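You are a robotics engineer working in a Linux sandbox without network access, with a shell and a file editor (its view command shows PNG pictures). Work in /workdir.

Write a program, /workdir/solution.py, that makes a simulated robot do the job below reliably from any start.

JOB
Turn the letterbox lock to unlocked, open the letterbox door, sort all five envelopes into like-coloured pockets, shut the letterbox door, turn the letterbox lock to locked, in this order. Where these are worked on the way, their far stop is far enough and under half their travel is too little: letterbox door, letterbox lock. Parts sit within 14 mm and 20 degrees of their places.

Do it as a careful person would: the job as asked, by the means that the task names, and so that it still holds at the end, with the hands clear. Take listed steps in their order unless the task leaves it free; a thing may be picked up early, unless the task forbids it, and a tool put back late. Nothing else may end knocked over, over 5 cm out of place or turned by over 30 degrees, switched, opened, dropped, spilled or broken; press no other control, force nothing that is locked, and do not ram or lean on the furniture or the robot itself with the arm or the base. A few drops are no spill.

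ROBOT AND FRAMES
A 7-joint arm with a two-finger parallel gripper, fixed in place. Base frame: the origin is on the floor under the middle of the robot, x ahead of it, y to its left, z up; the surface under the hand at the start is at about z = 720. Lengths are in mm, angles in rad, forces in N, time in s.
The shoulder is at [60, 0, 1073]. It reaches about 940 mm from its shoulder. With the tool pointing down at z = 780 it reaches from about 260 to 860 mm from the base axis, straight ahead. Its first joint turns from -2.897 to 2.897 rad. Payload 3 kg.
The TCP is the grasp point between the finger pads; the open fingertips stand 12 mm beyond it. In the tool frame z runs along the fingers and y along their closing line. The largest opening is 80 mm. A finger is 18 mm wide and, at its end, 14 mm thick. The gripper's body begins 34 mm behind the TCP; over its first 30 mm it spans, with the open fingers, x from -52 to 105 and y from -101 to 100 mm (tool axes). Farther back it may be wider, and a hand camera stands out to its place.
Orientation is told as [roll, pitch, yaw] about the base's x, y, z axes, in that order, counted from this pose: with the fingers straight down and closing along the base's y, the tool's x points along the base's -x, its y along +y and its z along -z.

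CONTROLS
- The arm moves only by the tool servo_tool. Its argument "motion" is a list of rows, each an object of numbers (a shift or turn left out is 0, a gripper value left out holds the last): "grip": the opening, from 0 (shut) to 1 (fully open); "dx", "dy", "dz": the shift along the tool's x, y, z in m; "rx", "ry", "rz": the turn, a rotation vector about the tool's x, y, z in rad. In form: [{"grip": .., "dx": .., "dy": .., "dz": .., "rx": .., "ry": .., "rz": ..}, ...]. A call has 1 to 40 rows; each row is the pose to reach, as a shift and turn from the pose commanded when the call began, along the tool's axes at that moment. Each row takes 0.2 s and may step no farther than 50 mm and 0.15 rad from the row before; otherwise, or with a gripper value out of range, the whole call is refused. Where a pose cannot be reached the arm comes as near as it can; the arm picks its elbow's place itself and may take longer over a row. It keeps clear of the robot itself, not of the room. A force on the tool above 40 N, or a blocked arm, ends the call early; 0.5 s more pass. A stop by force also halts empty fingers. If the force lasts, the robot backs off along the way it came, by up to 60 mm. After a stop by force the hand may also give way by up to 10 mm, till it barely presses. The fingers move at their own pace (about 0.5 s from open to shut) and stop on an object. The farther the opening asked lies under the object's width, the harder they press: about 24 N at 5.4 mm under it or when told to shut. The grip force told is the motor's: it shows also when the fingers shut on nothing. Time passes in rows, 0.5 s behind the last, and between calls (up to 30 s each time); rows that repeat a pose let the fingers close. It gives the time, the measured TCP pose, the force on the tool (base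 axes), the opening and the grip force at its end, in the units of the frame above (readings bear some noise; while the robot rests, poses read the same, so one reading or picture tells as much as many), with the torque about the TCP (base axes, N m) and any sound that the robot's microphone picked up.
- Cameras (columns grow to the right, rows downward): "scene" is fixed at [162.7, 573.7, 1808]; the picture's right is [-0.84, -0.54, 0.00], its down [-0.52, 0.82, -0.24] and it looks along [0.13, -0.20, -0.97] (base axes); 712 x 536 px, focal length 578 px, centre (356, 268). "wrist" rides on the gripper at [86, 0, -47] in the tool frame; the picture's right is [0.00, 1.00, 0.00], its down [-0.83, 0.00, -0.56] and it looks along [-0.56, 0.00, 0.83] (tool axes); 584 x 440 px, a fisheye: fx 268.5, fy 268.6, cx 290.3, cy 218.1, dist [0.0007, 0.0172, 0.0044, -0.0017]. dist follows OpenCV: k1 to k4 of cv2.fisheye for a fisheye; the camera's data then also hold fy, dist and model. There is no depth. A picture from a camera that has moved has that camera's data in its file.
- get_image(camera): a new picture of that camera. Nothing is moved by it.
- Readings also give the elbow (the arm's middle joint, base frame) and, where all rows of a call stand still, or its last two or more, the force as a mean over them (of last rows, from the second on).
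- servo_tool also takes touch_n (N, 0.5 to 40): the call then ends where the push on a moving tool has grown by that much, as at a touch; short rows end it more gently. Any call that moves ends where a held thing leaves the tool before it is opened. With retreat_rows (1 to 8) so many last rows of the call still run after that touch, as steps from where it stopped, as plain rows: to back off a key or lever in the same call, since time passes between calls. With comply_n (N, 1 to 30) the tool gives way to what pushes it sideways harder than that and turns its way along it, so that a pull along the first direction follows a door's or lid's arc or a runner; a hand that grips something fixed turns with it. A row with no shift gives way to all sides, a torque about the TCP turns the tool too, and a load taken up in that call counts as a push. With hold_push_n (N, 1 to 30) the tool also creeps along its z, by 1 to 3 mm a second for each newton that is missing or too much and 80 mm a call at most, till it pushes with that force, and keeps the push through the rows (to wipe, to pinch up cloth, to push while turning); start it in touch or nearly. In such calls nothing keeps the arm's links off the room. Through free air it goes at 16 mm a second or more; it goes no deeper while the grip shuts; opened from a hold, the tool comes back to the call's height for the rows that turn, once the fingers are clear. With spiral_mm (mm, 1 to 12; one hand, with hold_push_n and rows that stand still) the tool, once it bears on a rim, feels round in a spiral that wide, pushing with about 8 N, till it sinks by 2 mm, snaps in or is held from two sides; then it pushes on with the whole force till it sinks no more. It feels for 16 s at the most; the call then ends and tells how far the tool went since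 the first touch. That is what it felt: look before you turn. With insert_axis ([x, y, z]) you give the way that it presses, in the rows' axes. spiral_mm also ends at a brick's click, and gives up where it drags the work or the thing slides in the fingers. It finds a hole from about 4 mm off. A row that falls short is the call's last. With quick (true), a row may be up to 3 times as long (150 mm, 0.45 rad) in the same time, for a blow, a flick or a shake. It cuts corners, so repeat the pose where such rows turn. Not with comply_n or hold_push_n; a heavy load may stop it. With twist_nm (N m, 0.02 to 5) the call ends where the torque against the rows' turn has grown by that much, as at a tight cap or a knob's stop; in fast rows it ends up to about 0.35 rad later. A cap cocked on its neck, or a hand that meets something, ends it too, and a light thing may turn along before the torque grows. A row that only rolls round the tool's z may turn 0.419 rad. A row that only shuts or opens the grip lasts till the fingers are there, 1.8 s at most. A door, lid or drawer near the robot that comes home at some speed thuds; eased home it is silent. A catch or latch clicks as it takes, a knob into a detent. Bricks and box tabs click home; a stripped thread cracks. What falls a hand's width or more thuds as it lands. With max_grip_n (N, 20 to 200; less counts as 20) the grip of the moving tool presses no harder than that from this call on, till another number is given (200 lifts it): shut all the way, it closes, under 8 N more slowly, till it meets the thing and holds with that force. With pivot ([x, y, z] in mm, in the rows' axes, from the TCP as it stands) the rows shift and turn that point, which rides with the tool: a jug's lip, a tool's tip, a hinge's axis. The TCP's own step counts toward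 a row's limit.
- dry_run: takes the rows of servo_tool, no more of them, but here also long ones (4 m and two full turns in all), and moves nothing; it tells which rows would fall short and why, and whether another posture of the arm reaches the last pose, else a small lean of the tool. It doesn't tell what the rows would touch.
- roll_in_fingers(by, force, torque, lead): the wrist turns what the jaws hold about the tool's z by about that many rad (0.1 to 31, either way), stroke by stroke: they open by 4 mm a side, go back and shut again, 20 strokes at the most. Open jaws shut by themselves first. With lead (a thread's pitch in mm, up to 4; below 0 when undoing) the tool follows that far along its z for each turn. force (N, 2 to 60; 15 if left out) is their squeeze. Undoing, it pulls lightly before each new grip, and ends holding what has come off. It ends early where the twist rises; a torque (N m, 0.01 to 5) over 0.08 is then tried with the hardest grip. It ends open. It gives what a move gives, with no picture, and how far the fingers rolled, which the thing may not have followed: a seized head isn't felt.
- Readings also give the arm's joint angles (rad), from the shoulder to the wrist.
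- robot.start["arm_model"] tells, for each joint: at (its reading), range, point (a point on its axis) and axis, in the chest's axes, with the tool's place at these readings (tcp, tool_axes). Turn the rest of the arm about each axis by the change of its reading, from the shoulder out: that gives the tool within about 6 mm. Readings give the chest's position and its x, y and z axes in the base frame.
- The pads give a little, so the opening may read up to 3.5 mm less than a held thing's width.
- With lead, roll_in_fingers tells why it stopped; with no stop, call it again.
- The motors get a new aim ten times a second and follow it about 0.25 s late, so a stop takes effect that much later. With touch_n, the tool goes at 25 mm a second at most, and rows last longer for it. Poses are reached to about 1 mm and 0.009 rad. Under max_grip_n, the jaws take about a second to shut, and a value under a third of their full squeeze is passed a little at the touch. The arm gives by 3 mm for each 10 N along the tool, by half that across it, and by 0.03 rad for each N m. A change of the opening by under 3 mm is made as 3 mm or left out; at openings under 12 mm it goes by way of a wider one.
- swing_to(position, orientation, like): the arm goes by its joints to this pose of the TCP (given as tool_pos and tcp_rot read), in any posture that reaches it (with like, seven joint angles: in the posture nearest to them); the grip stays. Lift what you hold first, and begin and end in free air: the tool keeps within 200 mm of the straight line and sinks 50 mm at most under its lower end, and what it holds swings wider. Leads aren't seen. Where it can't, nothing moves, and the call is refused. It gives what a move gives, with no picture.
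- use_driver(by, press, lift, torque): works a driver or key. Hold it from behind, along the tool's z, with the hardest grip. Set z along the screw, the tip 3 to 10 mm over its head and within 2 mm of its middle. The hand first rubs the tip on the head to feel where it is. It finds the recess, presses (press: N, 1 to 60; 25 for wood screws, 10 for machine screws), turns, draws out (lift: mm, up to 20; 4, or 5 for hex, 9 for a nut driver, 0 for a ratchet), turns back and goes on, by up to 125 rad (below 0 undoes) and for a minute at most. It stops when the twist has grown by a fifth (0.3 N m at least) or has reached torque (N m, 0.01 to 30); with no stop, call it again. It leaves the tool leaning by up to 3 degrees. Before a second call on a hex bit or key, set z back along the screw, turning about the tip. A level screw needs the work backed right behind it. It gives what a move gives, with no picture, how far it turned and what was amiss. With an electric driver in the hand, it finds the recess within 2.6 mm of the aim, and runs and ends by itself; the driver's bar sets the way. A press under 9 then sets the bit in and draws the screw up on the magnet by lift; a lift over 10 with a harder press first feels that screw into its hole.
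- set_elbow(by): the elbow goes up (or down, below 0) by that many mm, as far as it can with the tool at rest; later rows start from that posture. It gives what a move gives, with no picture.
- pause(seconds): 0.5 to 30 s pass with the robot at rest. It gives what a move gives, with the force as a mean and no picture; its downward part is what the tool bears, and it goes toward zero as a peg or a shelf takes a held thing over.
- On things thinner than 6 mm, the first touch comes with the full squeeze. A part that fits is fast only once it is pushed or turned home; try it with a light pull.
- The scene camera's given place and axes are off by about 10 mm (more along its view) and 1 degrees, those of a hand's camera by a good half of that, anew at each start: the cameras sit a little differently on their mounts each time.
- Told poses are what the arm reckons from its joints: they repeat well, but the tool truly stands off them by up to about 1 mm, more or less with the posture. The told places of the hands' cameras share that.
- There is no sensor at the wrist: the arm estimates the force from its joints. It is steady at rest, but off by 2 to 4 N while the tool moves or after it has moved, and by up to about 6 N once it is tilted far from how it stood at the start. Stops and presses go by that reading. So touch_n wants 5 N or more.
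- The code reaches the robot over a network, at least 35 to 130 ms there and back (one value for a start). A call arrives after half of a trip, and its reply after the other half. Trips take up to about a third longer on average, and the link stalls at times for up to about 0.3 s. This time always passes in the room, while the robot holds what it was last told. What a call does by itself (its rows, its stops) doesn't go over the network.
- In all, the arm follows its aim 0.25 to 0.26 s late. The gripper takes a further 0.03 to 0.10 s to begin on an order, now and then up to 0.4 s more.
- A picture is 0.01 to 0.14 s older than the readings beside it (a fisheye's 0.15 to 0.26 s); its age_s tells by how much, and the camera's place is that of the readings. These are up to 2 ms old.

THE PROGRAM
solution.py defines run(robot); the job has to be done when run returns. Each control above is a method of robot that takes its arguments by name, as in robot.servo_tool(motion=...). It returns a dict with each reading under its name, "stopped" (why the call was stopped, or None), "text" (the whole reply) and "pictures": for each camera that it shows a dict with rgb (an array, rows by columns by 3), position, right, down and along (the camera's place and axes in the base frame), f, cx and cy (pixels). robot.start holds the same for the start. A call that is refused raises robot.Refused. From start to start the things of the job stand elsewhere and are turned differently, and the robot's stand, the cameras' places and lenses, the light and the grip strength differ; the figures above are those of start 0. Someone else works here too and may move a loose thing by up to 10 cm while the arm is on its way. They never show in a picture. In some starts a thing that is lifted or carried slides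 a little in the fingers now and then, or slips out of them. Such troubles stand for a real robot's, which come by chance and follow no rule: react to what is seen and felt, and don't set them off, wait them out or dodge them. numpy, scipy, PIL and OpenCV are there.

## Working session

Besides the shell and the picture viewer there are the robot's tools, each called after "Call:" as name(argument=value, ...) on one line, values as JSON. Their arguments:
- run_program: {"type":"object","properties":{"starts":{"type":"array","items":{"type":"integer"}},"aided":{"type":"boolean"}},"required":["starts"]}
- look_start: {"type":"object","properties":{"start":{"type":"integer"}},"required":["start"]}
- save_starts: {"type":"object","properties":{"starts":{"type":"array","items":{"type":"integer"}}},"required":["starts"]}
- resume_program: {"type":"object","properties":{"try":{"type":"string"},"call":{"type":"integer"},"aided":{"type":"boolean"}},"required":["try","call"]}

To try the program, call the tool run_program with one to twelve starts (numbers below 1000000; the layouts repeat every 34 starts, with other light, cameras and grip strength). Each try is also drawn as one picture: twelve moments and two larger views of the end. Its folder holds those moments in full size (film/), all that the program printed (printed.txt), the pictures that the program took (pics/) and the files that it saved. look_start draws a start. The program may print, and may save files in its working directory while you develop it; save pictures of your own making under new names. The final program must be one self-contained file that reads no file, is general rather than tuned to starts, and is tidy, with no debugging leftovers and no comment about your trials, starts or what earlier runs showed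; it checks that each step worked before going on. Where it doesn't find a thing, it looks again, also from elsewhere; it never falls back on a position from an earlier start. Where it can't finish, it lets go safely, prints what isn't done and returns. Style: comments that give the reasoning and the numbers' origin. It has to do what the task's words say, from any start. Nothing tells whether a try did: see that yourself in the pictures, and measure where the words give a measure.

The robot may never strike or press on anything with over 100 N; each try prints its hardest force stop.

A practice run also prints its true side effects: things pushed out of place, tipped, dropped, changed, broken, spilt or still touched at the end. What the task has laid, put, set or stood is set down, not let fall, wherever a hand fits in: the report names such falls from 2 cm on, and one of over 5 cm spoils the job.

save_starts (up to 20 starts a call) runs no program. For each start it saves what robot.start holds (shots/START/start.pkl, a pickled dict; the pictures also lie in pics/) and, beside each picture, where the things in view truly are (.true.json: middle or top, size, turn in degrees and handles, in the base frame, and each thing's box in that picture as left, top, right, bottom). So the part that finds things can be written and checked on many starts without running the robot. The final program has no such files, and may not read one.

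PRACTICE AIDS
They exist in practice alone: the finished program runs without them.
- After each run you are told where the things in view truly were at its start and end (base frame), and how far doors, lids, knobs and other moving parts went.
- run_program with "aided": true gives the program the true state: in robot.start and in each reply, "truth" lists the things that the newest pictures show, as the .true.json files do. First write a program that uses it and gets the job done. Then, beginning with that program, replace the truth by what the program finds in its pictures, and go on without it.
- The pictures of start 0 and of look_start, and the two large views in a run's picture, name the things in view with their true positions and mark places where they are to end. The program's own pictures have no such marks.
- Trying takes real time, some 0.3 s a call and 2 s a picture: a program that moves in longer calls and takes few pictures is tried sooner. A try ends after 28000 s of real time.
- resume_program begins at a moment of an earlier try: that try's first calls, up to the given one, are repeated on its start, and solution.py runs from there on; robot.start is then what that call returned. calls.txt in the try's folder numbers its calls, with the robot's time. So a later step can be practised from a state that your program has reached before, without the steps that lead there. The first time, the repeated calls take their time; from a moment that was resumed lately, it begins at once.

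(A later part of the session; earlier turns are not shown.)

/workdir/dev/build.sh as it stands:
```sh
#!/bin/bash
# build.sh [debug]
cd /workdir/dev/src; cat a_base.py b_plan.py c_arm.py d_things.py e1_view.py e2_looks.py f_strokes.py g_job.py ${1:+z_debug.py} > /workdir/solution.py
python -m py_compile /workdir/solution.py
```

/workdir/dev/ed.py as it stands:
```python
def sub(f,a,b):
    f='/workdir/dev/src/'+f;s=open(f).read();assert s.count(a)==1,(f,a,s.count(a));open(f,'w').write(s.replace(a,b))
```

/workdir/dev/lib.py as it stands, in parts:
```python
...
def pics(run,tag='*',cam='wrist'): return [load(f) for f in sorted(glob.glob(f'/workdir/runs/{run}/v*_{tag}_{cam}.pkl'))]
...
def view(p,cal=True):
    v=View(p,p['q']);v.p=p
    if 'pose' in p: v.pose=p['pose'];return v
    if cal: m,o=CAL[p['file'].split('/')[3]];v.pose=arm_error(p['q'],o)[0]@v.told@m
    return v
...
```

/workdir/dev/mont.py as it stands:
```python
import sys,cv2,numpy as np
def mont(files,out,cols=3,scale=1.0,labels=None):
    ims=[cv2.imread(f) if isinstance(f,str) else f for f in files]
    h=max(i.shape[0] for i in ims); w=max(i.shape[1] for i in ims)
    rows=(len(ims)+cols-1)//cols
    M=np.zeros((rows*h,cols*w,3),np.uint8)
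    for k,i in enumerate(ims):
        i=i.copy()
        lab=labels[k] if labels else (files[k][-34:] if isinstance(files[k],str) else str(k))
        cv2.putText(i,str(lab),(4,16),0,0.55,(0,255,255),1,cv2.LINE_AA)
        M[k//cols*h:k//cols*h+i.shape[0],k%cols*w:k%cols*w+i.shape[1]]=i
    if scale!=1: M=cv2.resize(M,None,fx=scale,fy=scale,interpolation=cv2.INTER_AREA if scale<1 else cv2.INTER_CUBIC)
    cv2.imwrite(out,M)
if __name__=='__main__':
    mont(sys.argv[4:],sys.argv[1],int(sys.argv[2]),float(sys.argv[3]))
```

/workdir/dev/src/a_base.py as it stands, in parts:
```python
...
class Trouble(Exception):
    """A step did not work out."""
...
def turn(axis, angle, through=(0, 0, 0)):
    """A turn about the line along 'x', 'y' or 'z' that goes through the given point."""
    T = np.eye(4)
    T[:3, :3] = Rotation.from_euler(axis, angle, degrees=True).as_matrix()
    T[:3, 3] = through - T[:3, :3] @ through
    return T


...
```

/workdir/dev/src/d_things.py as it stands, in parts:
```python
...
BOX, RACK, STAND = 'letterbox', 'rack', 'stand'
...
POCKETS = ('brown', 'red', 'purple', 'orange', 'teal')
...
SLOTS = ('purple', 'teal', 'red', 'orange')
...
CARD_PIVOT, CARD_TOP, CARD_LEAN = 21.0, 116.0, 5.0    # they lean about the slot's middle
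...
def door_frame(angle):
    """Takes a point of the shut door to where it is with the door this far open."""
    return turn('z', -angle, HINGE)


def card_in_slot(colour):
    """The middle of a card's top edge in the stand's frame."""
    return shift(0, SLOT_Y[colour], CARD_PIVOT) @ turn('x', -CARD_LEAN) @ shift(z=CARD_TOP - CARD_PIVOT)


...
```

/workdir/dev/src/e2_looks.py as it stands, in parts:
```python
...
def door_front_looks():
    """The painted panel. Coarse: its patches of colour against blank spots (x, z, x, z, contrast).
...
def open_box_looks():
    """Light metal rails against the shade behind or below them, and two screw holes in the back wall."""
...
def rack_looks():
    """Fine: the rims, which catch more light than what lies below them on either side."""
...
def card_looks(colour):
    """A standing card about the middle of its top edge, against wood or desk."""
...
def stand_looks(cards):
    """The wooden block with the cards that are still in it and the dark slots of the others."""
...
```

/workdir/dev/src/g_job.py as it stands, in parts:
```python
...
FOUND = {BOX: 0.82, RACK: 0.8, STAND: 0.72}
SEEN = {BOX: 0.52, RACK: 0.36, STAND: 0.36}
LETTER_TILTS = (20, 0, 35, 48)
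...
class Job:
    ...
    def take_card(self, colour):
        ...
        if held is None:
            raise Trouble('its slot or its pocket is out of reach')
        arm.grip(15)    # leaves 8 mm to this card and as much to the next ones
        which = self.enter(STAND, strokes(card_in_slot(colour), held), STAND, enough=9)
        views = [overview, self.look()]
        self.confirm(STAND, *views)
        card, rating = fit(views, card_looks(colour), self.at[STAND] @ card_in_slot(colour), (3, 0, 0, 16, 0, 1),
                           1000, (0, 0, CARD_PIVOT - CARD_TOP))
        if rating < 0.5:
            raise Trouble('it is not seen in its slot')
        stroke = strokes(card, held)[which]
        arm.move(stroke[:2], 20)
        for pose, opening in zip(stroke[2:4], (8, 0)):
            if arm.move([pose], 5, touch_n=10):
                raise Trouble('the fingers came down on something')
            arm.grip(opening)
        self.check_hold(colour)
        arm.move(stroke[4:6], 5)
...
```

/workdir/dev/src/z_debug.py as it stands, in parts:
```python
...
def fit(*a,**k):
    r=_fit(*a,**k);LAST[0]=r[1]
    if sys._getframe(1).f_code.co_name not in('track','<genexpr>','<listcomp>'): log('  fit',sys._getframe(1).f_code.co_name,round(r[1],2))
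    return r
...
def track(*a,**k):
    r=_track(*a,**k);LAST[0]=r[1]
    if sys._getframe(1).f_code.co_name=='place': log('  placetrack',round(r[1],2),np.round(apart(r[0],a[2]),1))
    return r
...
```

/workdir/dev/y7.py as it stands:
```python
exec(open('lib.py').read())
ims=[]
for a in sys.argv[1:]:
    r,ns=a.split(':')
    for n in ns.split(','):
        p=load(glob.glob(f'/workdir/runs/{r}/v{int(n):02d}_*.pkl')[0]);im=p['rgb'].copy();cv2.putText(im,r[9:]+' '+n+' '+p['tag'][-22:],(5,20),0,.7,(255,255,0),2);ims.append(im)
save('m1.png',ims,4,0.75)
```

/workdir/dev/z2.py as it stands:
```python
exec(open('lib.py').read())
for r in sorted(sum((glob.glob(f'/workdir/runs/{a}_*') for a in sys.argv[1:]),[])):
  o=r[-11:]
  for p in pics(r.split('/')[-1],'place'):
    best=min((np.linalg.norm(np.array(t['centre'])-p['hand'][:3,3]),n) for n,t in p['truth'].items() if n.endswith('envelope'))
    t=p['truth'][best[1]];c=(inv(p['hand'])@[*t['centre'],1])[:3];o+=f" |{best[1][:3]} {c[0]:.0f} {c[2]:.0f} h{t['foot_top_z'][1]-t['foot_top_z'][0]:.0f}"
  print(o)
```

```bash
cd /workdir/dev; python rep.py 042 | cut -c1-260; grep -n -B4 -m2 "TROUBLE" ../runs/042_start40/log.txt | cut -c1-150; python z2.py 042 | cut -c1-200
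```

```text
042_start25 |let q0.64 mv5 e[1.6,1.4,1.5,1.2] |rac q0.46 mv1 e[1.6,1.8,0.0,0.3] |sta q0.41 mv3 e[2.6,2.0,0.0,0.8] _key0.92 card0.54 cket0.83 door0.63 keys -1.1 90.6 90.3 90.1 89.5 1.4
     | calibrate err[-1.4 -0.5 0.1] -0.3 mount[-2.2 3.2 16.6] offs[ 0. 0.6 -0.2 -0.1 -0.9 0. 0. ] | END t712 op80.1 box[487.0, 606.0, 866.0] -31.0 0 door 0.1 lock 1.6 cpu 68 |  corner[ -1.1 -95.1 224.9] err[-1.4 -2.2 -0.6] tilt 108 lean 18.0 slew 32.9
     STOP place.move.f stopped in row 10: touch [1.0, 0.6, 2.7] [697.9, 292.1, 858.3]
042_start40 |let q0.58 mv4 e[1.5,1.6,1.2,1.2] |rac q0.47 mv1 e[1.5,0.9,0.0,0.6] |sta q0.39 mv2 e[2.6,1.8,0.0,0.9] _key0.87 card0.45 cket0.78 door0.74 keys -0.3 45.2 44.3 89.5 89.9 88.4 88.8 45.8 45.4 0.5
     | calibrate err[-0.9 0.4 0.2] -0.1 mount[-4.7 -3.1 -0.1] offs[ 0. 0.7 -0.9 -0.3 -0.5 0.2 0. ] | END t692 op80.0 box[363.0, 730.0, 866.0] -73.0 0 door 0.1 lock 0.6 cpu 66 |  corner[ 0.3 -93.7 225.2] err[-1.3 -3.1 0.9] tilt 108 lean 18.0 slew 31.0
     TROUBLE  take_card it is not seen in its slot 0.48
     TROUBLE  take_card it is not seen in its slot 0.47
     TROUBLE  take_card it is not seen in its slot 0.46
     TROUBLE  take_card it is not seen in its slot 0.45
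042_start43 |let q0.63 mv5 e[1.9,2.8,1.1,1.1] |rac q0.46 mv4 e[3.3,2.2,0.0,0.8] |sta q0.42 mv4 e[3.0,2.5,0.0,0.7] _key0.91 card0.58 cket0.52 door0.85 keys 0.3 88.5 88.2 87.2 88.4 2.6
     | calibrate err[ 1. 1.7 -0.5] 0.4 mount[-3.6 -1.4 6.3] offs[ 0. 0.1 0.1 0. 1. -0.2 0. ] | END t755 op80.1 box[411.0, 656.0, 866.0] -23.0 0 door 0.0 lock 2.4 cpu 72 |  corner[ -1. -93.1 225.6] err[-1.1 -1.4 1.4] tilt 108 lean 18.1 slew 30.9
042_start44 |let q0.61 mv4 e[1.9,1.3,1.4,0.8] |rac q0.41 mv3 e[0.8,1.9,0.0,0.6] |sta q0.42 mv2 e[2.7,0.8,0.0,0.2] _key0.89 card0.59 cket0.80 door0.89 keys -1.3 87.7 88.0 87.8 87.2 1.1
     | calibrate err[ 1.8 -0.2 -0.1] 0.2 mount[ 1. -3.6 8.8] offs[ 0. 0.1 -0.9 1.2 2.6 -0.2 0. ] | END t691 op79.6 box[442.0, 538.0, 866.0] -27.0 0 door 0.0 lock 2.3 cpu 56 |  corner[ -0.2 -93.8 224.3] err[-2.7 -0.6 1.4] tilt 108 lean 17.8 slew 32.7
042_start45 |let q0.65 mv5 e[0.6,2.6,0.7,1.0] |rac q0.43 mv6 e[3.4,2.1,0.0,1.6] |sta q0.46 mv3 e[2.3,3.4,0.0,0.5] _key0.88 card0.58 cket0.87 door0.91 keys -1.1 88.0 87.7 88.3 87.9 1.0
     | calibrate err[ 0. -1.3 0.3] -0.6 mount[ 2.8 -4.1 8.5] offs[0. 0. 0.3 0.3 0.2 0.5 0. ] | END t681 op80.0 box[360.0, 589.0, 866.0] -20.0 0 door 0.0 lock 2.0 cpu 54 |  corner[ 1.2 -92.3 222.7] err[-1.9 -1.4 -1. ] tilt 108 lean 18.1 slew 31.5
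042_start47 |let q0.61 mv5 e[2.1,1.9,1.2,1.2] |rac q0.45 mv5 e[3.1,2.0,0.0,0.8] |sta q0.39 mv3 e[3.9,0.9,0.0,0.5] _key0.90 card0.57 cket0.55 door0.89 keys -0.5 90.5 93.3 95.0 90.9 -0.1
     | calibrate err[-1.1 0.5 -0.5] 0.0 mount[ 2.7 -4. 4.8] offs[ 0. -0.5 0.4 -0.1 0.2 -0.5 0. ] | END t751 op79.9 box[425.0, 571.0, 866.0] -57.0 0 door 0.1 lock 0.0 cpu 69 |  corner[ 1.5 -93. 225.2] err[ 0.5 -3.1 -0.2] tilt 108 lean 18.0 slew 31.6
     STOP place.move.f stopped in row 10: touch [-0.4, -0.7, 1.8] [720.8, 397.8, 827.1]
     STOP place.move.f stopped in row 10: touch [-1.0, 1.5, 3.2] [657.1, 386.3, 847.4]
     TROUBLE in_pocket.views_of measure the rack is not seen 0.28
042_start48 |let q0.62 mv4 e[1.8,2.3,1.1,0.8] |rac q0.41 mv2 e[1.0,1.1,0.0,0.2] |sta q0.43 mv3 e[1.9,1.9,0.0,0.6] _key0.82 card0.62 cket0.84 door0.88 keys 0.5 87.5 87.9 86.5 87.0 2.9
     | calibrate err[ 1.4 0. -0.2] 0.5 mount[-0.9 4. 0.8] offs[ 0. 0.4 -0. 0. -0. 0.2 0. ] | END t676 op79.9 box[375.0, 655.0, 866.0] -9.0 0 door 0.1 lock 3.4 cpu 53 |  corner[ -1.2 -94.8 225.3] err[-4. -1.9 -0.1] tilt 108 lean 17.9 slew 32.4
     STOP place.move.f stopped in row 4: touchs [-2.2, 0.6, 2.1] [630.9, 432.4, 869.2]
     STOP take_card.move.f stopped in row 5: the held thing left the tool [-1.5, 3.0, -0.2] [370.5, 267.0, 926.7]
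     TROUBLE  take_card it slipped out of the fingers 0.73
042_start49 |let q0.64 mv6 e[2.3,2.0,1.0,1.4] |rac q0.41 mv6 e[2.5,1.9,0.0,1.2] |sta q0.43 mv3 e[3.2,2.1,0.0,1.0] _key0.91 card0.60 cket0.90 door0.90 keys -1.9 89.5 89.9 89.4 90.4 -0.2
     | calibrate err[ 0.8 0.4 -0.6] -0.1 mount[0.1 3.2 8.2] offs[ 0. 0.3 0.5 -0.3 0.6 -0.7 0. ] | END t676 op79.8 box[394.0, 573.0, 866.0] -29.0 0 door 0.0 lock 1.1 cpu 56 |  corner[ 1.4 -92.9 224.8] err[-1.4 -1.8 0.6] tilt 108 lean 17.5 slew 30.9
042_start50 |let q0.62 mv8 e[2.3,1.6,1.1,1.4] |rac q0.46 mv2 e[2.3,1.6,0.0,0.8] |sta q0.45 mv3 e[2.6,3.1,0.0,0.4] _key0.92 card0.59 cket0.94 door0.85 keys -0.4 89.7 89.8 89.0 89.1 0.1
     | calibrate err[-1.6 0.1 -0.7] 0.1 mount[ 8.5 3.9 15.1] offs[ 0. 0.3 0. 0.1 0.3 -0.1 0. ] | END t749 op79.8 box[438.0, 657.0, 866.0] -39.0 0 door 0.0 lock 0.6 cpu 59 |  corner[ 5.9 -93.8 223.8] err[-0.1 -1.2 -1.1] tilt 109 lean 18.0 slew 29.2
042_start51 |let q0.54 mv8 e[2.6,2.3,1.8,2.2] |rac q0.42 mv1 e[0.8,2.7,0.0,0.4] |sta q0.45 mv4 e[3.2,2.3,0.0,0.7] _key0.91 card0.62 cket0.89 door0.85 keys 0.3 87.6 87.3 87.6 88.1 2.5
     | calibrate err[-0.2 0.1 -0.5] 0.1 mount[ 2.8 -4.4 -0.2] offs[ 0. 0.4 -0.2 -0. 0.3 0.4 0. ] | END t643 op80.0 box[400.0, 698.0, 866.0] -64.0 0 door 0.0 lock 2.4 cpu 54 |  corner[ 3.9 -92. 225.2] err[-0. -3.2 -0.2] tilt 108 lean 18.1 slew 29.3
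042_start52 |let q0.55 mv6 e[3.1,3.0,1.3,1.9] |rac q0.45 mv1 e[0.6,1.4,0.0,0.3] |sta q0.43 mv3 e[4.3,2.4,0.0,0.3] _key0.75 card0.63 cket0.85 door0.86 keys 2.4 90.0 91.2 95.1 90.3 1.2
     | calibrate err[ 2.1 0.9 -0.4] -0.4 mount[ -1.9 -2.4 -10.6] offs[ 0. 0.5 -0.4 -0.8 -0.2 -0.7 0. ] | END t704 op79.9 box[388.0, 612.0, 866.0] -16.0 0 door 0.1 lock 2.0 cpu 71 |  corner[ -2.3 -91.9 223.6] err[-1.9 0.8 2.2] tilt 108 lean 17.6 slew 33.3
     STOP place.move.f stopped in row 10: touch [0.4, -0.6, 3.5] [657.2, 499.7, 838.2]
042_start53 |let q0.57 mv5 e[1.3,2.1,0.8,2.3] |rac q0.36 mv2 e[2.4,3.5,0.0,0.3] |sta q0.40 mv2 e[1.9,1.3,0.0,0.3] _key0.87 card0.56 cket0.83 door0.76 keys 0.1 87.7 87.7 87.0 89.3 2.8
     | calibrate err[-0.5 0.5 -0.2] 0.2 mount[-2. 2.1 13.5] offs[ 0. -0.2 0.2 0.4 0.6 -0.3 0. ] | END t638 op79.4 box[454.0, 699.0, 866.0] -64.0 0 door 0.1 lock 2.5 cpu 52 |  corner[ 3.4 -94.6 224.4] err[ 2. -3.4 0.9] tilt 108 lean 18.4 slew 29.9
     STOP place.move.f stopped in row 10: touch [-0.5, -0.4, 1.2] [652.2, 454.9, 838.4]
99-  enter take_card 0
100-look v29_takecard t340 op15.4 box[360.0, 726.0, 866.0] -74.0 0 door 112.0 lock 89.2
101-  measure stand q0.58 moved 0.8 err[1.2 0.2 0. ] -0.4 door 112.0
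102-  fit take_card 0.48
103:TROUBLE  take_card it is not seen in its slot 0.48
--
106-  enter take_card 0
107-look v31_takecard t355 op15.4 box[360.0, 726.0, 866.0] -74.0 0 door 112.0 lock 89.2
108-  measure stand q0.57 moved 0.9 err[ 1.5 -0.   0. ] -0.4 door 112.0
109-  fit take_card 0.47
110:TROUBLE  take_card it is not seen in its slot 0.47
042_start25 |red 2 30 h110 |pur -1 31 h109 |ora 3 30 h110 |tea 0 31 h109 |bro 31 111 h159
042_start40 |red -1 30 h111 |pur 2 31 h110 |tea 1 30 h109 |bro 82 83 h156
042_start43 |red 3 32 h108 |pur 2 31 h110 |ora -3 31 h110 |tea -3 32 h109 |bro 102 49 h155
042_start44 |red 2 32 h110 |pur -5 30 h110 |ora 46 31 h111 |tea -3 31 h110 |bro 80 84 h158
042_start45 |red -1 31 h109 |pur -4 31 h110 |ora -5 32 h111 |tea -4 32 h111 |bro 102 51 h157
042_start47 |red 2 32 h111 |pur -4 31 h110 |ora -1 32 h109 |tea -2 31 h109 |bro 33 114 h160
042_start48 |red -1 31 h110 |pur -2 63 h110 |ora -2 30 h110 |tea -2 31 h109 |bro 84 86 h158
042_start49 |red 1 32 h110 |pur -3 32 h108 |ora -2 32 h111 |tea -1 31 h110 |bro 35 113 h157
042_start50 |red -3 31 h110 |pur 3 32 h109 |ora -5 30 h109 |tea -2 31 h110 |bro 34 109 h162
042_start51 |red -4 31 h110 |pur 3 31 h110 |ora 2 30 h110 |tea -3 30 h110 |bro 107 50 h153
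042_start52 |red -1 31 h110 |pur 1 31 h110 |ora -5 31 h108 |tea -1 31 h108 |bro 32 111 h161
042_start53 |red 3 42 h110 |pur -1 32 h110 |ora 3 31 h110 |tea 1 31 h108 |bro 106 50 h156
```

```bash
cd /workdir/dev; cat > d3.py <<'E'
exec(open('lib.py').read())
from multiprocessing import Pool
def f(r):
    P=pics(r,'takecard*');o=[]
    for a,b in zip(P,P[1:]):
        if b['tag']=='takecard' and 'viewsof' in a['tag']:
            V=[view(a),view(b)]
            S=track(V,stand_looks([c for c in SLOTS if c in b['untaken']]),b['at'][STAND])[0]
            nxt=[c for c in POCKETS[1:] if c in b['untaken']][0]
            for c in SLOTS:
                if c==nxt or c not in b['untaken']:
                    q=fit(V,card_looks(c),S@card_in_slot(c),(3,0,0,16,0,1),1000,(0,0,CARD_PIVOT-CARD_TOP))[1];o.append((c,c==nxt,q))
    return o
R=[d.split('/')[-1] for d in glob.glob('/workdir/runs/042*')]
with Pool(2) as p: O=sum(p.map(f,R),[])
for c in SLOTS:
    for t in(True,False):
        q=[x[2] for x in O if x[:2]==(c,t)]
        if q: print(c,t,len(q),'%.2f %.2f %.2f'%(min(q),np.median(q),max(q)))
E
time python d3.py; python y7.py 042_start40:28,29 042_start53:22,23,24,25,26,27
```

```text
purple True 12 0.56 0.61 0.67
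purple False 28 0.10 0.14 0.35
teal True 12 0.68 0.72 0.77
red True 12 0.58 0.64 0.70
red False 40 0.22 0.31 0.38
orange True 16 0.45 0.60 0.72
orange False 12 0.42 0.53 0.57
real	0m35.957s
user	1m4.150s
sys	0m1.366s
```

View /workdir/dev/m1.png

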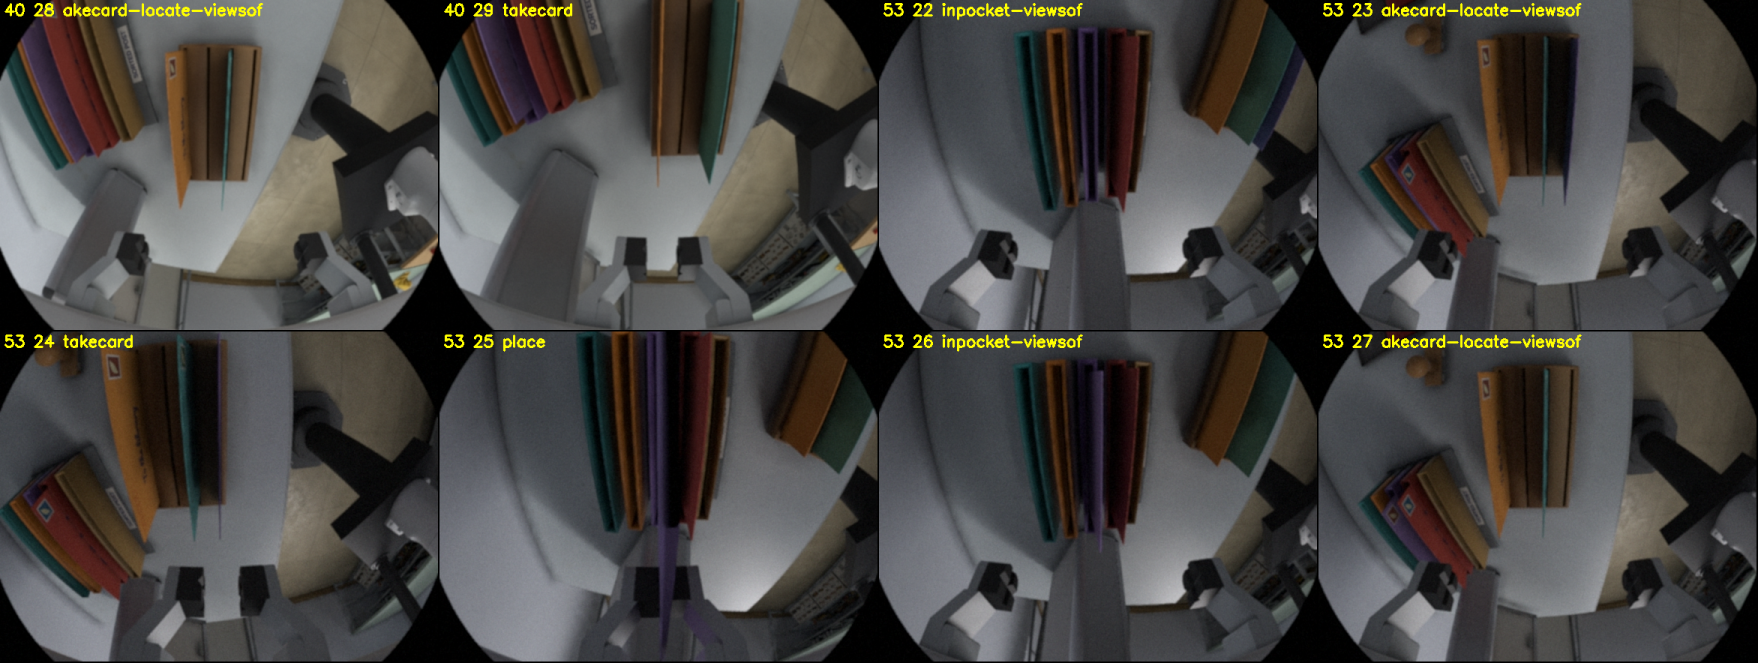

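```bash
cd /workdir/dev; cat > d4.py <<'E'
exec(open('lib.py').read())
from multiprocessing import Pool
def f(r):
    P=pics(r,'*');o=[];rng=np.random.default_rng(1)
    for p in P:
        t=p['tag']
        if t.startswith('takecard') or t.startswith('steepen'): n=STAND;L=stand_looks([c for c in SLOTS if c in p['untaken']]);k='stand%d'%sum(c in SLOTS for c in p['untaken'])
        elif t.startswith('inpocket'): n=RACK;L=rack_looks();k='rack'
        elif t.startswith('setlock') or t.startswith('opendoor-seekey'): n=BOX;L=door_front_looks();k='front'
        elif t.startswith('takeletter'): n=BOX;L=open_box_looks();k='open'
        else: continue
        if rng.uniform()>.5: continue
        v=view(p);F=p['at'][n]@door_frame(p['door'] if k=='front' else 0)
        good=track([v],L,F,3*(n==BOX))[1]
        bad=track([v],L,F@turn('z',rng.choice([-70,70])),3*(n==BOX))[1]
        o.append((k,good,bad))
    return o
R=[d.split('/')[-1] for d in glob.glob('/workdir/runs/042*')]
with Pool(2) as p: O=sum(p.map(f,R),[])
for k in sorted({x[0] for x in O}):
    q=np.array([x[1:] for x in O if x[0]==k]);print(k,len(q),'good',np.percentile(q[:,0],[0,10,50]).round(2).tolist(),'bad',np.percentile(q[:,1],[50,90,100]).round(2).tolist())
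E
time python d4.py; grep -n -A12 "left the tool" ../runs/042_start48/log.txt | cut -c1-150 | head -20; grep -n "left the tool" -B6 ../runs/042_start48/calls.txt | cut -c1-170
```

```text
front 56 good [0.59, 0.63, 0.77] bad [0.38, 0.42, 0.43]
open 25 good [0.54, 0.59, 0.7] bad [0.38, 0.42, 0.47]
rack 34 good [0.36, 0.43, 0.51] bad [0.14, 0.17, 0.2]
stand1 12 good [0.5, 0.59, 0.85] bad [0.17, 0.2, 0.2]
stand2 26 good [0.55, 0.57, 0.66] bad [0.18, 0.23, 0.28]
stand3 13 good [0.4, 0.41, 0.45] bad [0.13, 0.17, 0.2]
stand4 12 good [0.39, 0.46, 0.5] bad [0.15, 0.17, 0.18]
105:STOP take_card.move.f stopped in row 5: the held thing left the tool; the commanded pose is now the measured one [-1.5, 3.0, -0.2] [370.5, 267.0, 
106-TROUBLE  take_card it slipped out of the fingers 0.73
107-look v33_takecard-locate-viewsof t401 op79.9 box[374.0, 652.0, 866.0] -10.0 0 door 112.0 lock 86.4
108-  measure stand q0.70 moved 1.9 err[ 0.6 -1.9  0. ] -0.2 door 112.0
109-  enter take_card 0
110-look v34_takecard t407 op14.8 box[374.0, 652.0, 866.0] -10.0 0 door 112.0 lock 86.4
111-  measure stand q0.74 moved 0.5 err[ 0.2 -1.6  0. ] -0.2 door 112.0
112-  fit take_card 0.77
113-  way teal 3.5 (0, (0, -7, 0))
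114-  enter place 0
115-look v35_place t426 op1.5 box[374.0, 652.0, 866.0] -10.0 0 door 112.0 lock 86.4
116-  placetrack 0.29 [2.3 0.2]
117-look v36_inpocket-viewsof t444 op79.9 box[374.0, 652.0, 866.0] -10.0 0 door 112.0 lock 86.4
real	1m51.123s
user	3m26.151s
sys	0m4.074s
```

```bash
cd /workdir/dev; cat > p1.py <<'E'
from ed import sub
sub('g_job.py','SEEN = {BOX: 0.52, RACK: 0.36, STAND: 0.36}','SEEN = {BOX: 0.49, RACK: 0.29, STAND: 0.31}')
sub('g_job.py','''        if rating < 0.5:
            raise Trouble('it is not seen in its slot')''','''        if rating < 0.39:
            raise Trouble('it is not seen in its slot')''')
E
python p1.py; ./build.sh debug; cp -r src src_old10
```

```text
(no output)
```

Call:
run_program(starts=[54,55,56,57,58,59,60,61,62,63,64,65], aided=true)

```text
start 54: the program ran to its end; ended at 723 s after 412 calls; force stops 0; side effects: none; picture: runs/043_start54/film.png
truly, at the start (base frame, mm): letterbox door middle [300.0, 661.0, 858.0], turned to 0.0 degrees (shut 0.0, open 112.0); sorting rack middle [523.0, 487.0, 776.0], turned -113.0 degrees; red envelope middle [450.0, 260.0, 781.0], turned -43.0 degrees; purple envelope middle [406.0, 214.0, 781.0], turned -43.0 degrees; orange envelope middle [472.0, 283.0, 781.0], turned -43.0 degrees; teal envelope middle [428.0, 237.0, 781.0], turned -43.0 degrees; black key middle [328.0, 608.0, 863.0], turned 36.0 degrees; letterbox middle [337.0, 687.0, 866.0], turned -54.0 degrees; letter stand middle [437.0, 246.0, 738.0], turned -43.0 degrees
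truly, at the end (base frame, mm): letterbox lock middle [345.0, 612.0, 863.0], turned to 1.1 degrees (shut 0.0, open 90.0); letterbox door middle [300.0, 662.0, 858.0], turned to 0.2 degrees (shut 0.0, open 112.0); sorting rack middle [523.0, 487.0, 776.0], turned -113.0 degrees; brown envelope middle [466.0, 508.0, 791.0], turned 67.0 degrees; red envelope middle [498.0, 497.0, 796.0], turned -113.0 degrees; purple envelope middle [528.0, 487.0, 806.0], turned -113.0 degrees; orange envelope middle [556.0, 470.0, 816.0], turned -113.0 degrees; teal envelope middle [587.0, 462.0, 826.0], turned -113.0 degrees; black key middle [328.0, 609.0, 863.0], turned 36.0 degrees; letterbox middle [336.0, 689.0, 866.0], turned -54.0 degrees
truly, parts that move: letterbox door turns from 0 (shut) to 112 (open) degrees: 0 at the start, 0 to 112 on the way, 0.2 at the end; letterbox lock turns from 0 (shut) to 90 (open) degrees: 0 at the start, 0 to 88.9 on the way, 1.1 at the end

start 55: the program ran to its end; ended at 739 s after 434 calls; force stops 0; side effects: none; picture: runs/043_start55/film.png
truly, at the start (base frame, mm): letterbox door middle [382.0, 579.0, 858.0], turned to 0.0 degrees (shut 0.0, open 112.0); sorting rack middle [639.0, 422.0, 776.0], turned 34.0 degrees; red envelope middle [427.0, 268.0, 781.0], turned -64.0 degrees; purple envelope middle [370.0, 240.0, 781.0], turned -64.0 degrees; orange envelope middle [456.0, 282.0, 781.0], turned -64.0 degrees; teal envelope middle [399.0, 254.0, 781.0], turned -64.0 degrees; black key middle [429.0, 542.0, 863.0], turned 61.0 degrees; letterbox middle [403.0, 618.0, 866.0], turned -29.0 degrees; letter stand middle [410.0, 259.0, 738.0], turned -64.0 degrees
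truly, at the end (base frame, mm): letterbox lock middle [442.0, 551.0, 863.0], turned to 1.1 degrees (shut 0.0, open 90.0); letterbox door middle [381.0, 579.0, 858.0], turned to 0.1 degrees (shut 0.0, open 112.0); sorting rack middle [639.0, 422.0, 776.0], turned 34.0 degrees; brown envelope middle [674.0, 374.0, 791.0], turned 34.0 degrees; red envelope middle [652.0, 399.0, 796.0], turned 34.0 degrees; purple envelope middle [638.0, 429.0, 806.0], turned -146.0 degrees; orange envelope middle [616.0, 452.0, 816.0], turned -146.0 degrees; teal envelope middle [603.0, 482.0, 826.0], turned -146.0 degrees; black key middle [427.0, 541.0, 863.0], turned 59.0 degrees; letterbox middle [403.0, 617.0, 866.0], turned -31.0 degrees; letter stand middle [409.0, 259.0, 738.0], turned -63.0 degrees
truly, parts that move: letterbox door turns from 0 (shut) to 112 (open) degrees: 0 at the start, 0 to 112 on the way, 0.1 at the end; letterbox lock turns from 0 (shut) to 90 (open) degrees: 0 at the start, 0 to 89 on the way, 1.1 at the end; letter scale tare button slides from 0 (shut) to 2 (open) mm: -0 at the start, -0 to -0 on the way, -0 at the end

start 56: the program ran to its end; ended at 652 s after 389 calls; force stops 0; side effects: none; picture: runs/043_start56/film.png
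truly, at the start (base frame, mm): letterbox door middle [395.0, 610.0, 858.0], turned to 0.0 degrees (shut 0.0, open 112.0); sorting rack middle [636.0, 482.0, 776.0], turned 78.0 degrees; brown envelope middle [422.0, 656.0, 832.0], turned -112.0 degrees; red envelope middle [505.0, 275.0, 781.0], turned -40.0 degrees; purple envelope middle [464.0, 226.0, 781.0], turned -40.0 degrees; orange envelope middle [525.0, 299.0, 781.0], turned -40.0 degrees; teal envelope middle [484.0, 250.0, 781.0], turned -40.0 degrees; black key middle [447.0, 580.0, 863.0], turned 68.0 degrees; letterbox middle [412.0, 651.0, 866.0], turned -22.0 degrees
truly, at the end (base frame, mm): letterbox lock middle [462.0, 593.0, 862.0], turned to 3.7 degrees (shut 0.0, open 90.0); letterbox door middle [397.0, 612.0, 858.0], turned to 0.0 degrees (shut 0.0, open 112.0); sorting rack middle [636.0, 482.0, 776.0], turned 78.0 degrees; brown envelope middle [695.0, 468.0, 791.0], turned 78.0 degrees; red envelope middle [662.0, 475.0, 796.0], turned -102.0 degrees; purple envelope middle [631.0, 485.0, 806.0], turned -102.0 degrees; orange envelope middle [600.0, 492.0, 816.0], turned -102.0 degrees; teal envelope middle [568.0, 498.0, 826.0], turned -101.0 degrees; black key middle [448.0, 582.0, 863.0], turned 66.0 degrees; letterbox middle [414.0, 653.0, 866.0], turned -22.0 degrees; letter stand middle [492.0, 259.0, 738.0], turned -39.0 degrees
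truly, parts that move: letterbox door turns from 0 (shut) to 112 (open) degrees: 0 at the start, 0 to 112 on the way, 0 at the end; letterbox lock turns from 0 (shut) to 90 (open) degrees: 0 at the start, 0 to 86.3 on the way, 3.7 at the end

start 57: the program ran to its end; ended at 671 s after 392 calls; force stops 0; side effects: none; picture: runs/043_start57/film.png
truly, at the start (base frame, mm): letterbox lock middle [428.0, 635.0, 863.0], turned to 0.0 degrees (shut 0.0, open 90.0); letterbox door middle [376.0, 677.0, 858.0], turned to 0.0 degrees (shut 0.0, open 112.0); sorting rack middle [658.0, 499.0, 776.0], turned -162.0 degrees; red envelope middle [409.0, 354.0, 781.0], turned -44.0 degrees; purple envelope middle [364.0, 309.0, 781.0], turned -44.0 degrees; orange envelope middle [431.0, 377.0, 781.0], turned -44.0 degrees; teal envelope middle [387.0, 332.0, 781.0], turned -44.0 degrees; letter stand middle [395.0, 341.0, 738.0], turned -44.0 degrees; black key middle [411.0, 629.0, 863.0], turned 45.0 degrees; letterbox middle [407.0, 709.0, 866.0], turned -45.0 degrees
truly, at the end (base frame, mm): letterbox lock middle [432.0, 634.0, 863.0], turned to 2.0 degrees (shut 0.0, open 90.0); letterbox door middle [379.0, 676.0, 858.0], turned to 0.0 degrees (shut 0.0, open 112.0); sorting rack middle [658.0, 499.0, 776.0], turned -162.0 degrees; brown envelope middle [647.0, 546.0, 791.0], turned 18.0 degrees; red envelope middle [650.0, 515.0, 796.0], turned -162.0 degrees; purple envelope middle [667.0, 486.0, 806.0], turned -162.0 degrees; orange envelope middle [672.0, 455.0, 816.0], turned -162.0 degrees; teal envelope middle [685.0, 425.0, 826.0], turned -162.0 degrees; black key middle [415.0, 629.0, 863.0], turned 44.0 degrees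; letterbox middle [411.0, 708.0, 866.0], turned -45.0 degrees; letter stand middle [395.0, 340.0, 738.0], turned -45.0 degrees
truly, parts that move: letterbox lock turns from 0 (shut) to 90 (open) degrees: 0 at the start, 0 to 88.2 on the way, 2 at the end; letterbox door turns from 0 (shut) to 112 (open) degrees: 0 at the start, 0 to 111.6 on the way, 0 at the end

start 58: the program ran to its end; ended at 661 s after 391 calls; force stops 0; side effects: none; picture: runs/043_start58/film.png
truly, at the start (base frame, mm): letterbox door middle [347.0, 637.0, 858.0], turned to 0.0 degrees (shut 0.0, open 112.0); sorting rack middle [624.0, 420.0, 776.0], turned -88.0 degrees; red envelope middle [476.0, 224.0, 781.0], turned -65.0 degrees; purple envelope middle [418.0, 197.0, 781.0], turned -65.0 degrees; orange envelope middle [505.0, 238.0, 781.0], turned -65.0 degrees; teal envelope middle [447.0, 211.0, 781.0], turned -65.0 degrees; letter stand middle [459.0, 216.0, 738.0], turned -65.0 degrees; rubber stamp middle [707.0, 191.0, 759.0], turned -57.0 degrees
truly, at the end (base frame, mm): letterbox lock middle [388.0, 592.0, 863.0], turned to 1.2 degrees (shut 0.0, open 90.0); letterbox door middle [343.0, 642.0, 858.0], turned to 0.0 degrees (shut 0.0, open 112.0); sorting rack middle [624.0, 420.0, 776.0], turned -88.0 degrees; brown envelope middle [564.0, 420.0, 791.0], turned 92.0 degrees; red envelope middle [598.0, 421.0, 796.0], turned -88.0 degrees; purple envelope middle [630.0, 418.0, 807.0], turned -88.0 degrees; orange envelope middle [661.0, 426.0, 816.0], turned -88.0 degrees; teal envelope middle [693.0, 426.0, 826.0], turned -88.0 degrees; black key middle [370.0, 589.0, 863.0], turned 36.0 degrees; letterbox middle [379.0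, 668.0, 866.0], turned -54.0 degrees
truly, parts that move: letterbox door turns from 0 (shut) to 112 (open) degrees: 0 at the start, 0 to 112 on the way, 0 at the end; letterbox lock turns from 0 (shut) to 90 (open) degrees: 0 at the start, 0 to 88.8 on the way, 1.2 at the end

start 59: the program ran to its end; ended at 705 s after 423 calls; force stops 0; side effects: none; picture: runs/043_start59/film.png
truly, at the start (base frame, mm): letterbox lock middle [527.0, 535.0, 863.0], turned to 0.0 degrees (shut 0.0, open 90.0); letterbox door middle [466.0, 564.0, 858.0], turned to 0.0 degrees (shut 0.0, open 112.0); sorting rack middle [679.0, 372.0, 776.0], turned -166.0 degrees; red envelope middle [536.0, 158.0, 781.0], turned -56.0 degrees; purple envelope middle [483.0, 123.0, 781.0], turned -56.0 degrees; orange envelope middle [562.0, 176.0, 781.0], turned -56.0 degrees; teal envelope middle [509.0, 141.0, 781.0], turned -56.0 degrees; letter stand middle [520.0, 148.0, 738.0], turned -56.0 degrees; rubber stamp middle [778.0, 121.0, 759.0], turned -57.0 degrees
truly, at the end (base frame, mm): letterbox lock middle [526.0, 537.0, 863.0], turned to 0.4 degrees (shut 0.0, open 90.0); letterbox door middle [466.0, 566.0, 858.0], turned to 0.0 degrees (shut 0.0, open 112.0); sorting rack middle [714.0, 310.0, 776.0], turned -164.0 degrees; brown envelope middle [698.0, 368.0, 791.0], turned 16.0 degrees; red envelope middle [703.0, 325.0, 796.0], turned -164.0 degrees; purple envelope middle [713.0, 295.0, 806.0], turned -164.0 degrees; orange envelope middle [724.0, 265.0, 816.0], turned 16.0 degrees; teal envelope middle [737.0, 235.0, 826.0], turned -164.0 degrees; black key middle [512.0, 528.0, 863.0], turned 59.0 degrees; letterbox middle [489.0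, 604.0, 866.0], turned -31.0 degrees; letter stand middle [514.0, 144.0, 738.0], turned -56.0 degrees
truly, parts that move: letterbox lock turns from 0 (shut) to 90 (open) degrees: 0 at the start, 0 to 89.3 on the way, 0.4 at the end; letterbox door turns from 0 (shut) to 112 (open) degrees: 0 at the start, 0 to 112 on the way, 0 at the end; letter scale tare button slides from 0 (shut) to 2 (open) mm: -0 at the start, -0 to -0 on the way, -0 at the end

start 60: the program ran to its end; ended at 740 s after 423 calls; force stops 0; side effects: none; picture: runs/043_start60/film.png
truly, at the start (base frame, mm): letterbox door middle [368.0, 686.0, 858.0], turned to 0.0 degrees (shut 0.0, open 112.0); sorting rack middle [651.0, 493.0, 776.0], turned 130.0 degrees; red envelope middle [585.0, 274.0, 781.0], turned -48.0 degrees; purple envelope middle [538.0, 231.0, 781.0], turned -48.0 degrees; orange envelope middle [609.0, 296.0, 781.0], turned -48.0 degrees; teal envelope middle [561.0, 252.0, 781.0], turned -48.0 degrees; black key middle [381.0, 628.0, 863.0], turned 20.0 degrees; letterbox middle [410.0, 702.0, 866.0], turned -70.0 degrees
truly, at the end (base frame, mm): letterbox lock middle [400.0, 626.0, 863.0], turned to 0.7 degrees (shut 0.0, open 90.0); letterbox door middle [370.0, 686.0, 858.0], turned to 0.0 degrees (shut 0.0, open 112.0); sorting rack middle [651.0, 493.0, 776.0], turned 130.0 degrees; brown envelope middle [688.0, 524.0, 791.0], turned -50.0 degrees; red envelope middle [665.0, 503.0, 797.0], turned -50.0 degrees; purple envelope middle [640.0, 484.0, 806.0], turned 130.0 degrees; orange envelope middle [615.0, 463.0, 816.0], turned 130.0 degrees; teal envelope middle [590.0, 443.0, 827.0], turned 130.0 degrees;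 black key middle [383.0, 628.0, 863.0], turned 21.0 degrees; letterbox middle [411.0, 702.0, 866.0], turned -69.0 degrees
truly, parts that move: letterbox door turns from 0 (shut) to 112 (open) degrees: 0 at the start, 0 to 112 on the way, 0 at the end; letterbox lock turns from 0 (shut) to 90 (open) degrees: 0 at the start, 0 to 89.8 on the way, 0.7 at the end

start 61: the program ran to its end; ended at 723 s after 420 calls; force stops 0; side effects: none; picture: runs/043_start61/film.png
truly, at the start (base frame, mm): letterbox door middle [347.0, 680.0, 858.0], turned to 0.0 degrees (shut 0.0, open 112.0); sorting rack middle [605.0, 452.0, 776.0], turned 98.0 degrees; red envelope middle [454.0, 233.0, 781.0], turned -57.0 degrees; purple envelope middle [401.0, 199.0, 781.0], turned -57.0 degrees; orange envelope middle [481.0, 251.0, 781.0], turned -57.0 degrees; teal envelope middle [427.0, 216.0, 781.0], turned -57.0 degrees; black key middle [361.0, 622.0, 863.0], turned 22.0 degrees; letter stand middle [438.0, 223.0, 738.0], turned -57.0 degrees; letterbox middle [389.0, 696.0, 866.0], turned -68.0 degrees
truly, at the end (base frame, mm): letterbox lock middle [379.0, 622.0, 863.0], turned to 2.3 degrees (shut 0.0, open 90.0); letterbox door middle [348.0, 681.0, 858.0], turned to 0.0 degrees (shut 0.0, open 112.0); sorting rack middle [605.0, 452.0, 776.0], turned 98.0 degrees; brown envelope middle [665.0, 457.0, 791.0], turned 98.0 degrees; red envelope middle [631.0, 456.0, 796.0], turned 98.0 degrees; purple envelope middle [600.0, 449.0, 806.0], turned -82.0 degrees; orange envelope middle [567.0, 449.0, 816.0], turned -82.0 degrees; teal envelope middle [536.0, 444.0, 826.0], turned -82.0 degrees; black key middle [361.0, 623.0, 863.0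], turned 21.0 degrees; letterbox middle [389.0, 698.0, 866.0], turned -69.0 degrees
truly, parts that move: letterbox door turns from 0 (shut) to 112 (open) degrees: 0 at the start, 0 to 112 on the way, 0 at the end; letterbox lock turns from 0 (shut) to 90 (open) degrees: 0 at the start, 0 to 87.6 on the way, 2.3 at the end

start 62: the program ran to its end; ended at 737 s after 429 calls; force stops 0; side effects: none; picture: runs/043_start62/film.png
truly, at the start (base frame, mm): letterbox lock middle [442.0, 455.0, 863.0], turned to 0.0 degrees (shut 0.0, open 90.0); letterbox door middle [392.0, 500.0, 858.0], turned to 0.0 degrees (shut 0.0, open 112.0); sorting rack middle [680.0, 372.0, 776.0], turned 142.0 degrees; red envelope middle [493.0, 196.0, 781.0], turned -63.0 degrees; purple envelope middle [436.0, 167.0, 781.0], turned -63.0 degrees; orange envelope middle [522.0, 211.0, 781.0], turned -63.0 degrees; teal envelope middle [465.0, 182.0, 781.0], turned -63.0 degrees; letter stand middle [476.0, 188.0, 738.0], turned -63.0 degrees; black key middle [425.0, 450.0, 863.0], turned 42.0 degrees; letterbox middle [425.0, 530.0, 866.0], turned -48.0 degrees; rubber stamp middle [778.0, 121.0, 759.0], turned -57.0 degrees
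truly, at the end (base frame, mm): letterbox lock middle [436.0, 462.0, 863.0], turned to 0.2 degrees (shut 0.0, open 90.0); letterbox door middle [388.0, 508.0, 858.0], turned to 0.0 degrees (shut 0.0, open 112.0); sorting rack middle [680.0, 372.0, 776.0], turned 142.0 degrees; brown envelope middle [711.0, 408.0, 791.0], turned -38.0 degrees; red envelope middle [689.0, 387.0, 796.0], turned 142.0 degrees; purple envelope middle [671.0, 360.0, 806.0], turned 142.0 degrees; orange envelope middle [652.0, 335.0, 816.0], turned 142.0 degrees; teal envelope middle [633.0, 308.0, 826.0], turned 142.0 degrees; black key middle [419.0, 458.0, 863.0], turned 40.0 degrees; letterbox middle [422.0, 537.0, 866.0], turned -50.0 degrees; letter stand middle [475.0, 187.0, 738.0], turned -62.0 degrees
truly, parts that move: letterbox lock turns from 0 (shut) to 90 (open) degrees: 0 at the start, 0 to 89.7 on the way, 0.2 at the end; letterbox door turns from 0 (shut) to 112 (open) degrees: 0 at the start, 0 to 112 on the way, 0 at the end

start 63: the program ran to its end; ended at 729 s after 412 calls; force stops 0; side effects: none; picture: runs/043_start63/film.png
truly, at the start (base frame, mm): letterbox door middle [364.0, 655.0, 858.0], turned to 0.0 degrees (shut 0.0, open 112.0); sorting rack middle [643.0, 489.0, 776.0], turned 10.0 degrees; red envelope middle [401.0, 387.0, 781.0], turned -54.0 degrees; purple envelope middle [349.0, 349.0, 781.0], turned -54.0 degrees; orange envelope middle [427.0, 406.0, 781.0], turned -54.0 degrees; teal envelope middle [375.0, 368.0, 781.0], turned -54.0 degrees; black key middle [373.0, 596.0, 863.0], turned 17.0 degrees
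truly, at the end (base frame, mm): letterbox lock middle [394.0, 594.0, 863.0], turned to 0.9 degrees (shut 0.0, open 90.0); letterbox door middle [366.0, 655.0, 858.0], turned to 0.0 degrees (shut 0.0, open 112.0); sorting rack middle [643.0, 489.0, 776.0], turned 10.0 degrees; brown envelope middle [657.0, 430.0, 791.0], turned 10.0 degrees; red envelope middle [650.0, 463.0, 796.0], turned 10.0 degrees; purple envelope middle [640.0, 494.0, 806.0], turned 10.0 degrees; orange envelope middle [633.0, 525.0, 816.0], turned 10.0 degrees; teal envelope middle [629.0, 557.0, 826.0], turned 10.0 degrees; black key middle [376.0, 597.0, 863.0], turned 17.0 degrees; letterbox middle [409.0, 669.0, 866.0], turned -72.0 degrees; letter stand middle [386.0, 376.0, 738.0], turned -53.0 degrees
truly, parts that move: letterbox door turns from 0 (shut) to 112 (open) degrees: 0 at the start, 0 to 112 on the way, 0 at the end; letterbox lock turns from 0 (shut) to 90 (open) degrees: 0 at the start, 0 to 89.3 on the way, 0.9 at the end; letter scale tare button slides from 0 (shut) to 2 (open) mm: -0 at the start, -0 to -0 on the way, -0 at the end

start 64: the program ran to its end; ended at 673 s after 406 calls; force stops 0; side effects: none; picture: runs/043_start64/film.png
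truly, at the start (base frame, mm): letterbox lock middle [450.0, 571.0, 863.0], turned to 0.0 degrees (shut 0.0, open 90.0); letterbox door middle [403.0, 618.0, 858.0], turned to 0.0 degrees (shut 0.0, open 112.0); sorting rack middle [685.0, 387.0, 776.0], turned -79.0 degrees; red envelope middle [553.0, 210.0, 781.0], turned -44.0 degrees; purple envelope middle [509.0, 164.0, 781.0], turned -44.0 degrees; orange envelope middle [575.0, 233.0, 781.0], turned -44.0 degrees; teal envelope middle [531.0, 187.0, 781.0], turned -44.0 degrees; letter stand middle [540.0, 196.0, 738.0], turned -44.0 degrees; black key middle [433.0, 567.0, 863.0], turned 39.0 degrees
truly, at the end (base frame, mm): letterbox lock middle [454.0, 571.0, 863.0], turned to 1.7 degrees (shut 0.0, open 90.0); letterbox door middle [405.0, 617.0, 858.0], turned to 0.1 degrees (shut 0.0, open 112.0); sorting rack middle [685.0, 387.0, 776.0], turned -79.0 degrees; brown envelope middle [626.0, 372.0, 791.0], turned 101.0 degrees; red envelope middle [659.0, 378.0, 797.0], turned -79.0 degrees; purple envelope middle [690.0, 389.0, 807.0], turned -79.0 degrees; orange envelope middle [721.0, 394.0, 816.0], turned -79.0 degrees; teal envelope middle [752.0, 401.0, 827.0], turned -79.0 degrees; black key middle [437.0, 567.0, 863.0], turned 40.0 degrees; letterbox middle [439.0, 647.0, 866.0], turned -49.0 degrees
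truly, parts that move: letterbox lock turns from 0 (shut) to 90 (open) degrees: 0 at the start, 0 to 88.4 on the way, 1.7 at the end; letterbox door turns from 0 (shut) to 112 (open) degrees: 0 at the start, 0 to 112 on the way, 0.1 at the end

start 65: the program ran to its end; ended at 664 s after 395 calls; force stops 0; side effects: none; picture: runs/043_start65/film.png
truly, at the start (base frame, mm): letterbox door middle [338.0, 685.0, 858.0], turned to 0.0 degrees (shut 0.0, open 112.0); sorting rack middle [614.0, 569.0, 776.0], turned -104.0 degrees; red envelope middle [499.0, 366.0, 781.0], turned -44.0 degrees; purple envelope middle [455.0, 320.0, 781.0], turned -44.0 degrees; orange envelope middle [521.0, 390.0, 781.0], turned -44.0 degrees; teal envelope middle [477.0, 343.0, 781.0], turned -44.0 degrees; black key middle [394.0, 666.0, 863.0], turned 80.0 degrees; letterbox middle [345.0, 729.0, 866.0], turned -10.0 degrees
truly, at the end (base frame, mm): letterbox lock middle [408.0, 685.0, 863.0], turned to 1.2 degrees (shut 0.0, open 90.0); letterbox door middle [340.0, 687.0, 858.0], turned to 0.0 degrees (shut 0.0, open 112.0); sorting rack middle [614.0, 569.0, 776.0], turned -104.0 degrees; brown envelope middle [556.0, 583.0, 791.0], turned 76.0 degrees; red envelope middle [588.0, 573.0, 796.0], turned -104.0 degrees; purple envelope middle [619.0, 566.0, 806.0], turned -104.0 degrees; orange envelope middle [651.0, 563.0, 816.0], turned -104.0 degrees; teal envelope middle [682.0, 555.0, 826.0], turned -104.0 degrees; black key middle [397.0, 671.0, 863.0], turned 82.0 degrees; letterbox middle [346.0, 731.0, 866.0], turned -8.0 degrees; letter stand middle [486.0, 353.0, 738.0], turned -43.0 degrees
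truly, parts that move: letterbox door turns from 0 (shut) to 112 (open) degrees: 0 at the start, 0 to 112 on the way, 0 at the end; letterbox lock turns from 0 (shut) to 90 (open) degrees: 0 at the start, 0 to 88.8 on the way, 1.2 at the end
```

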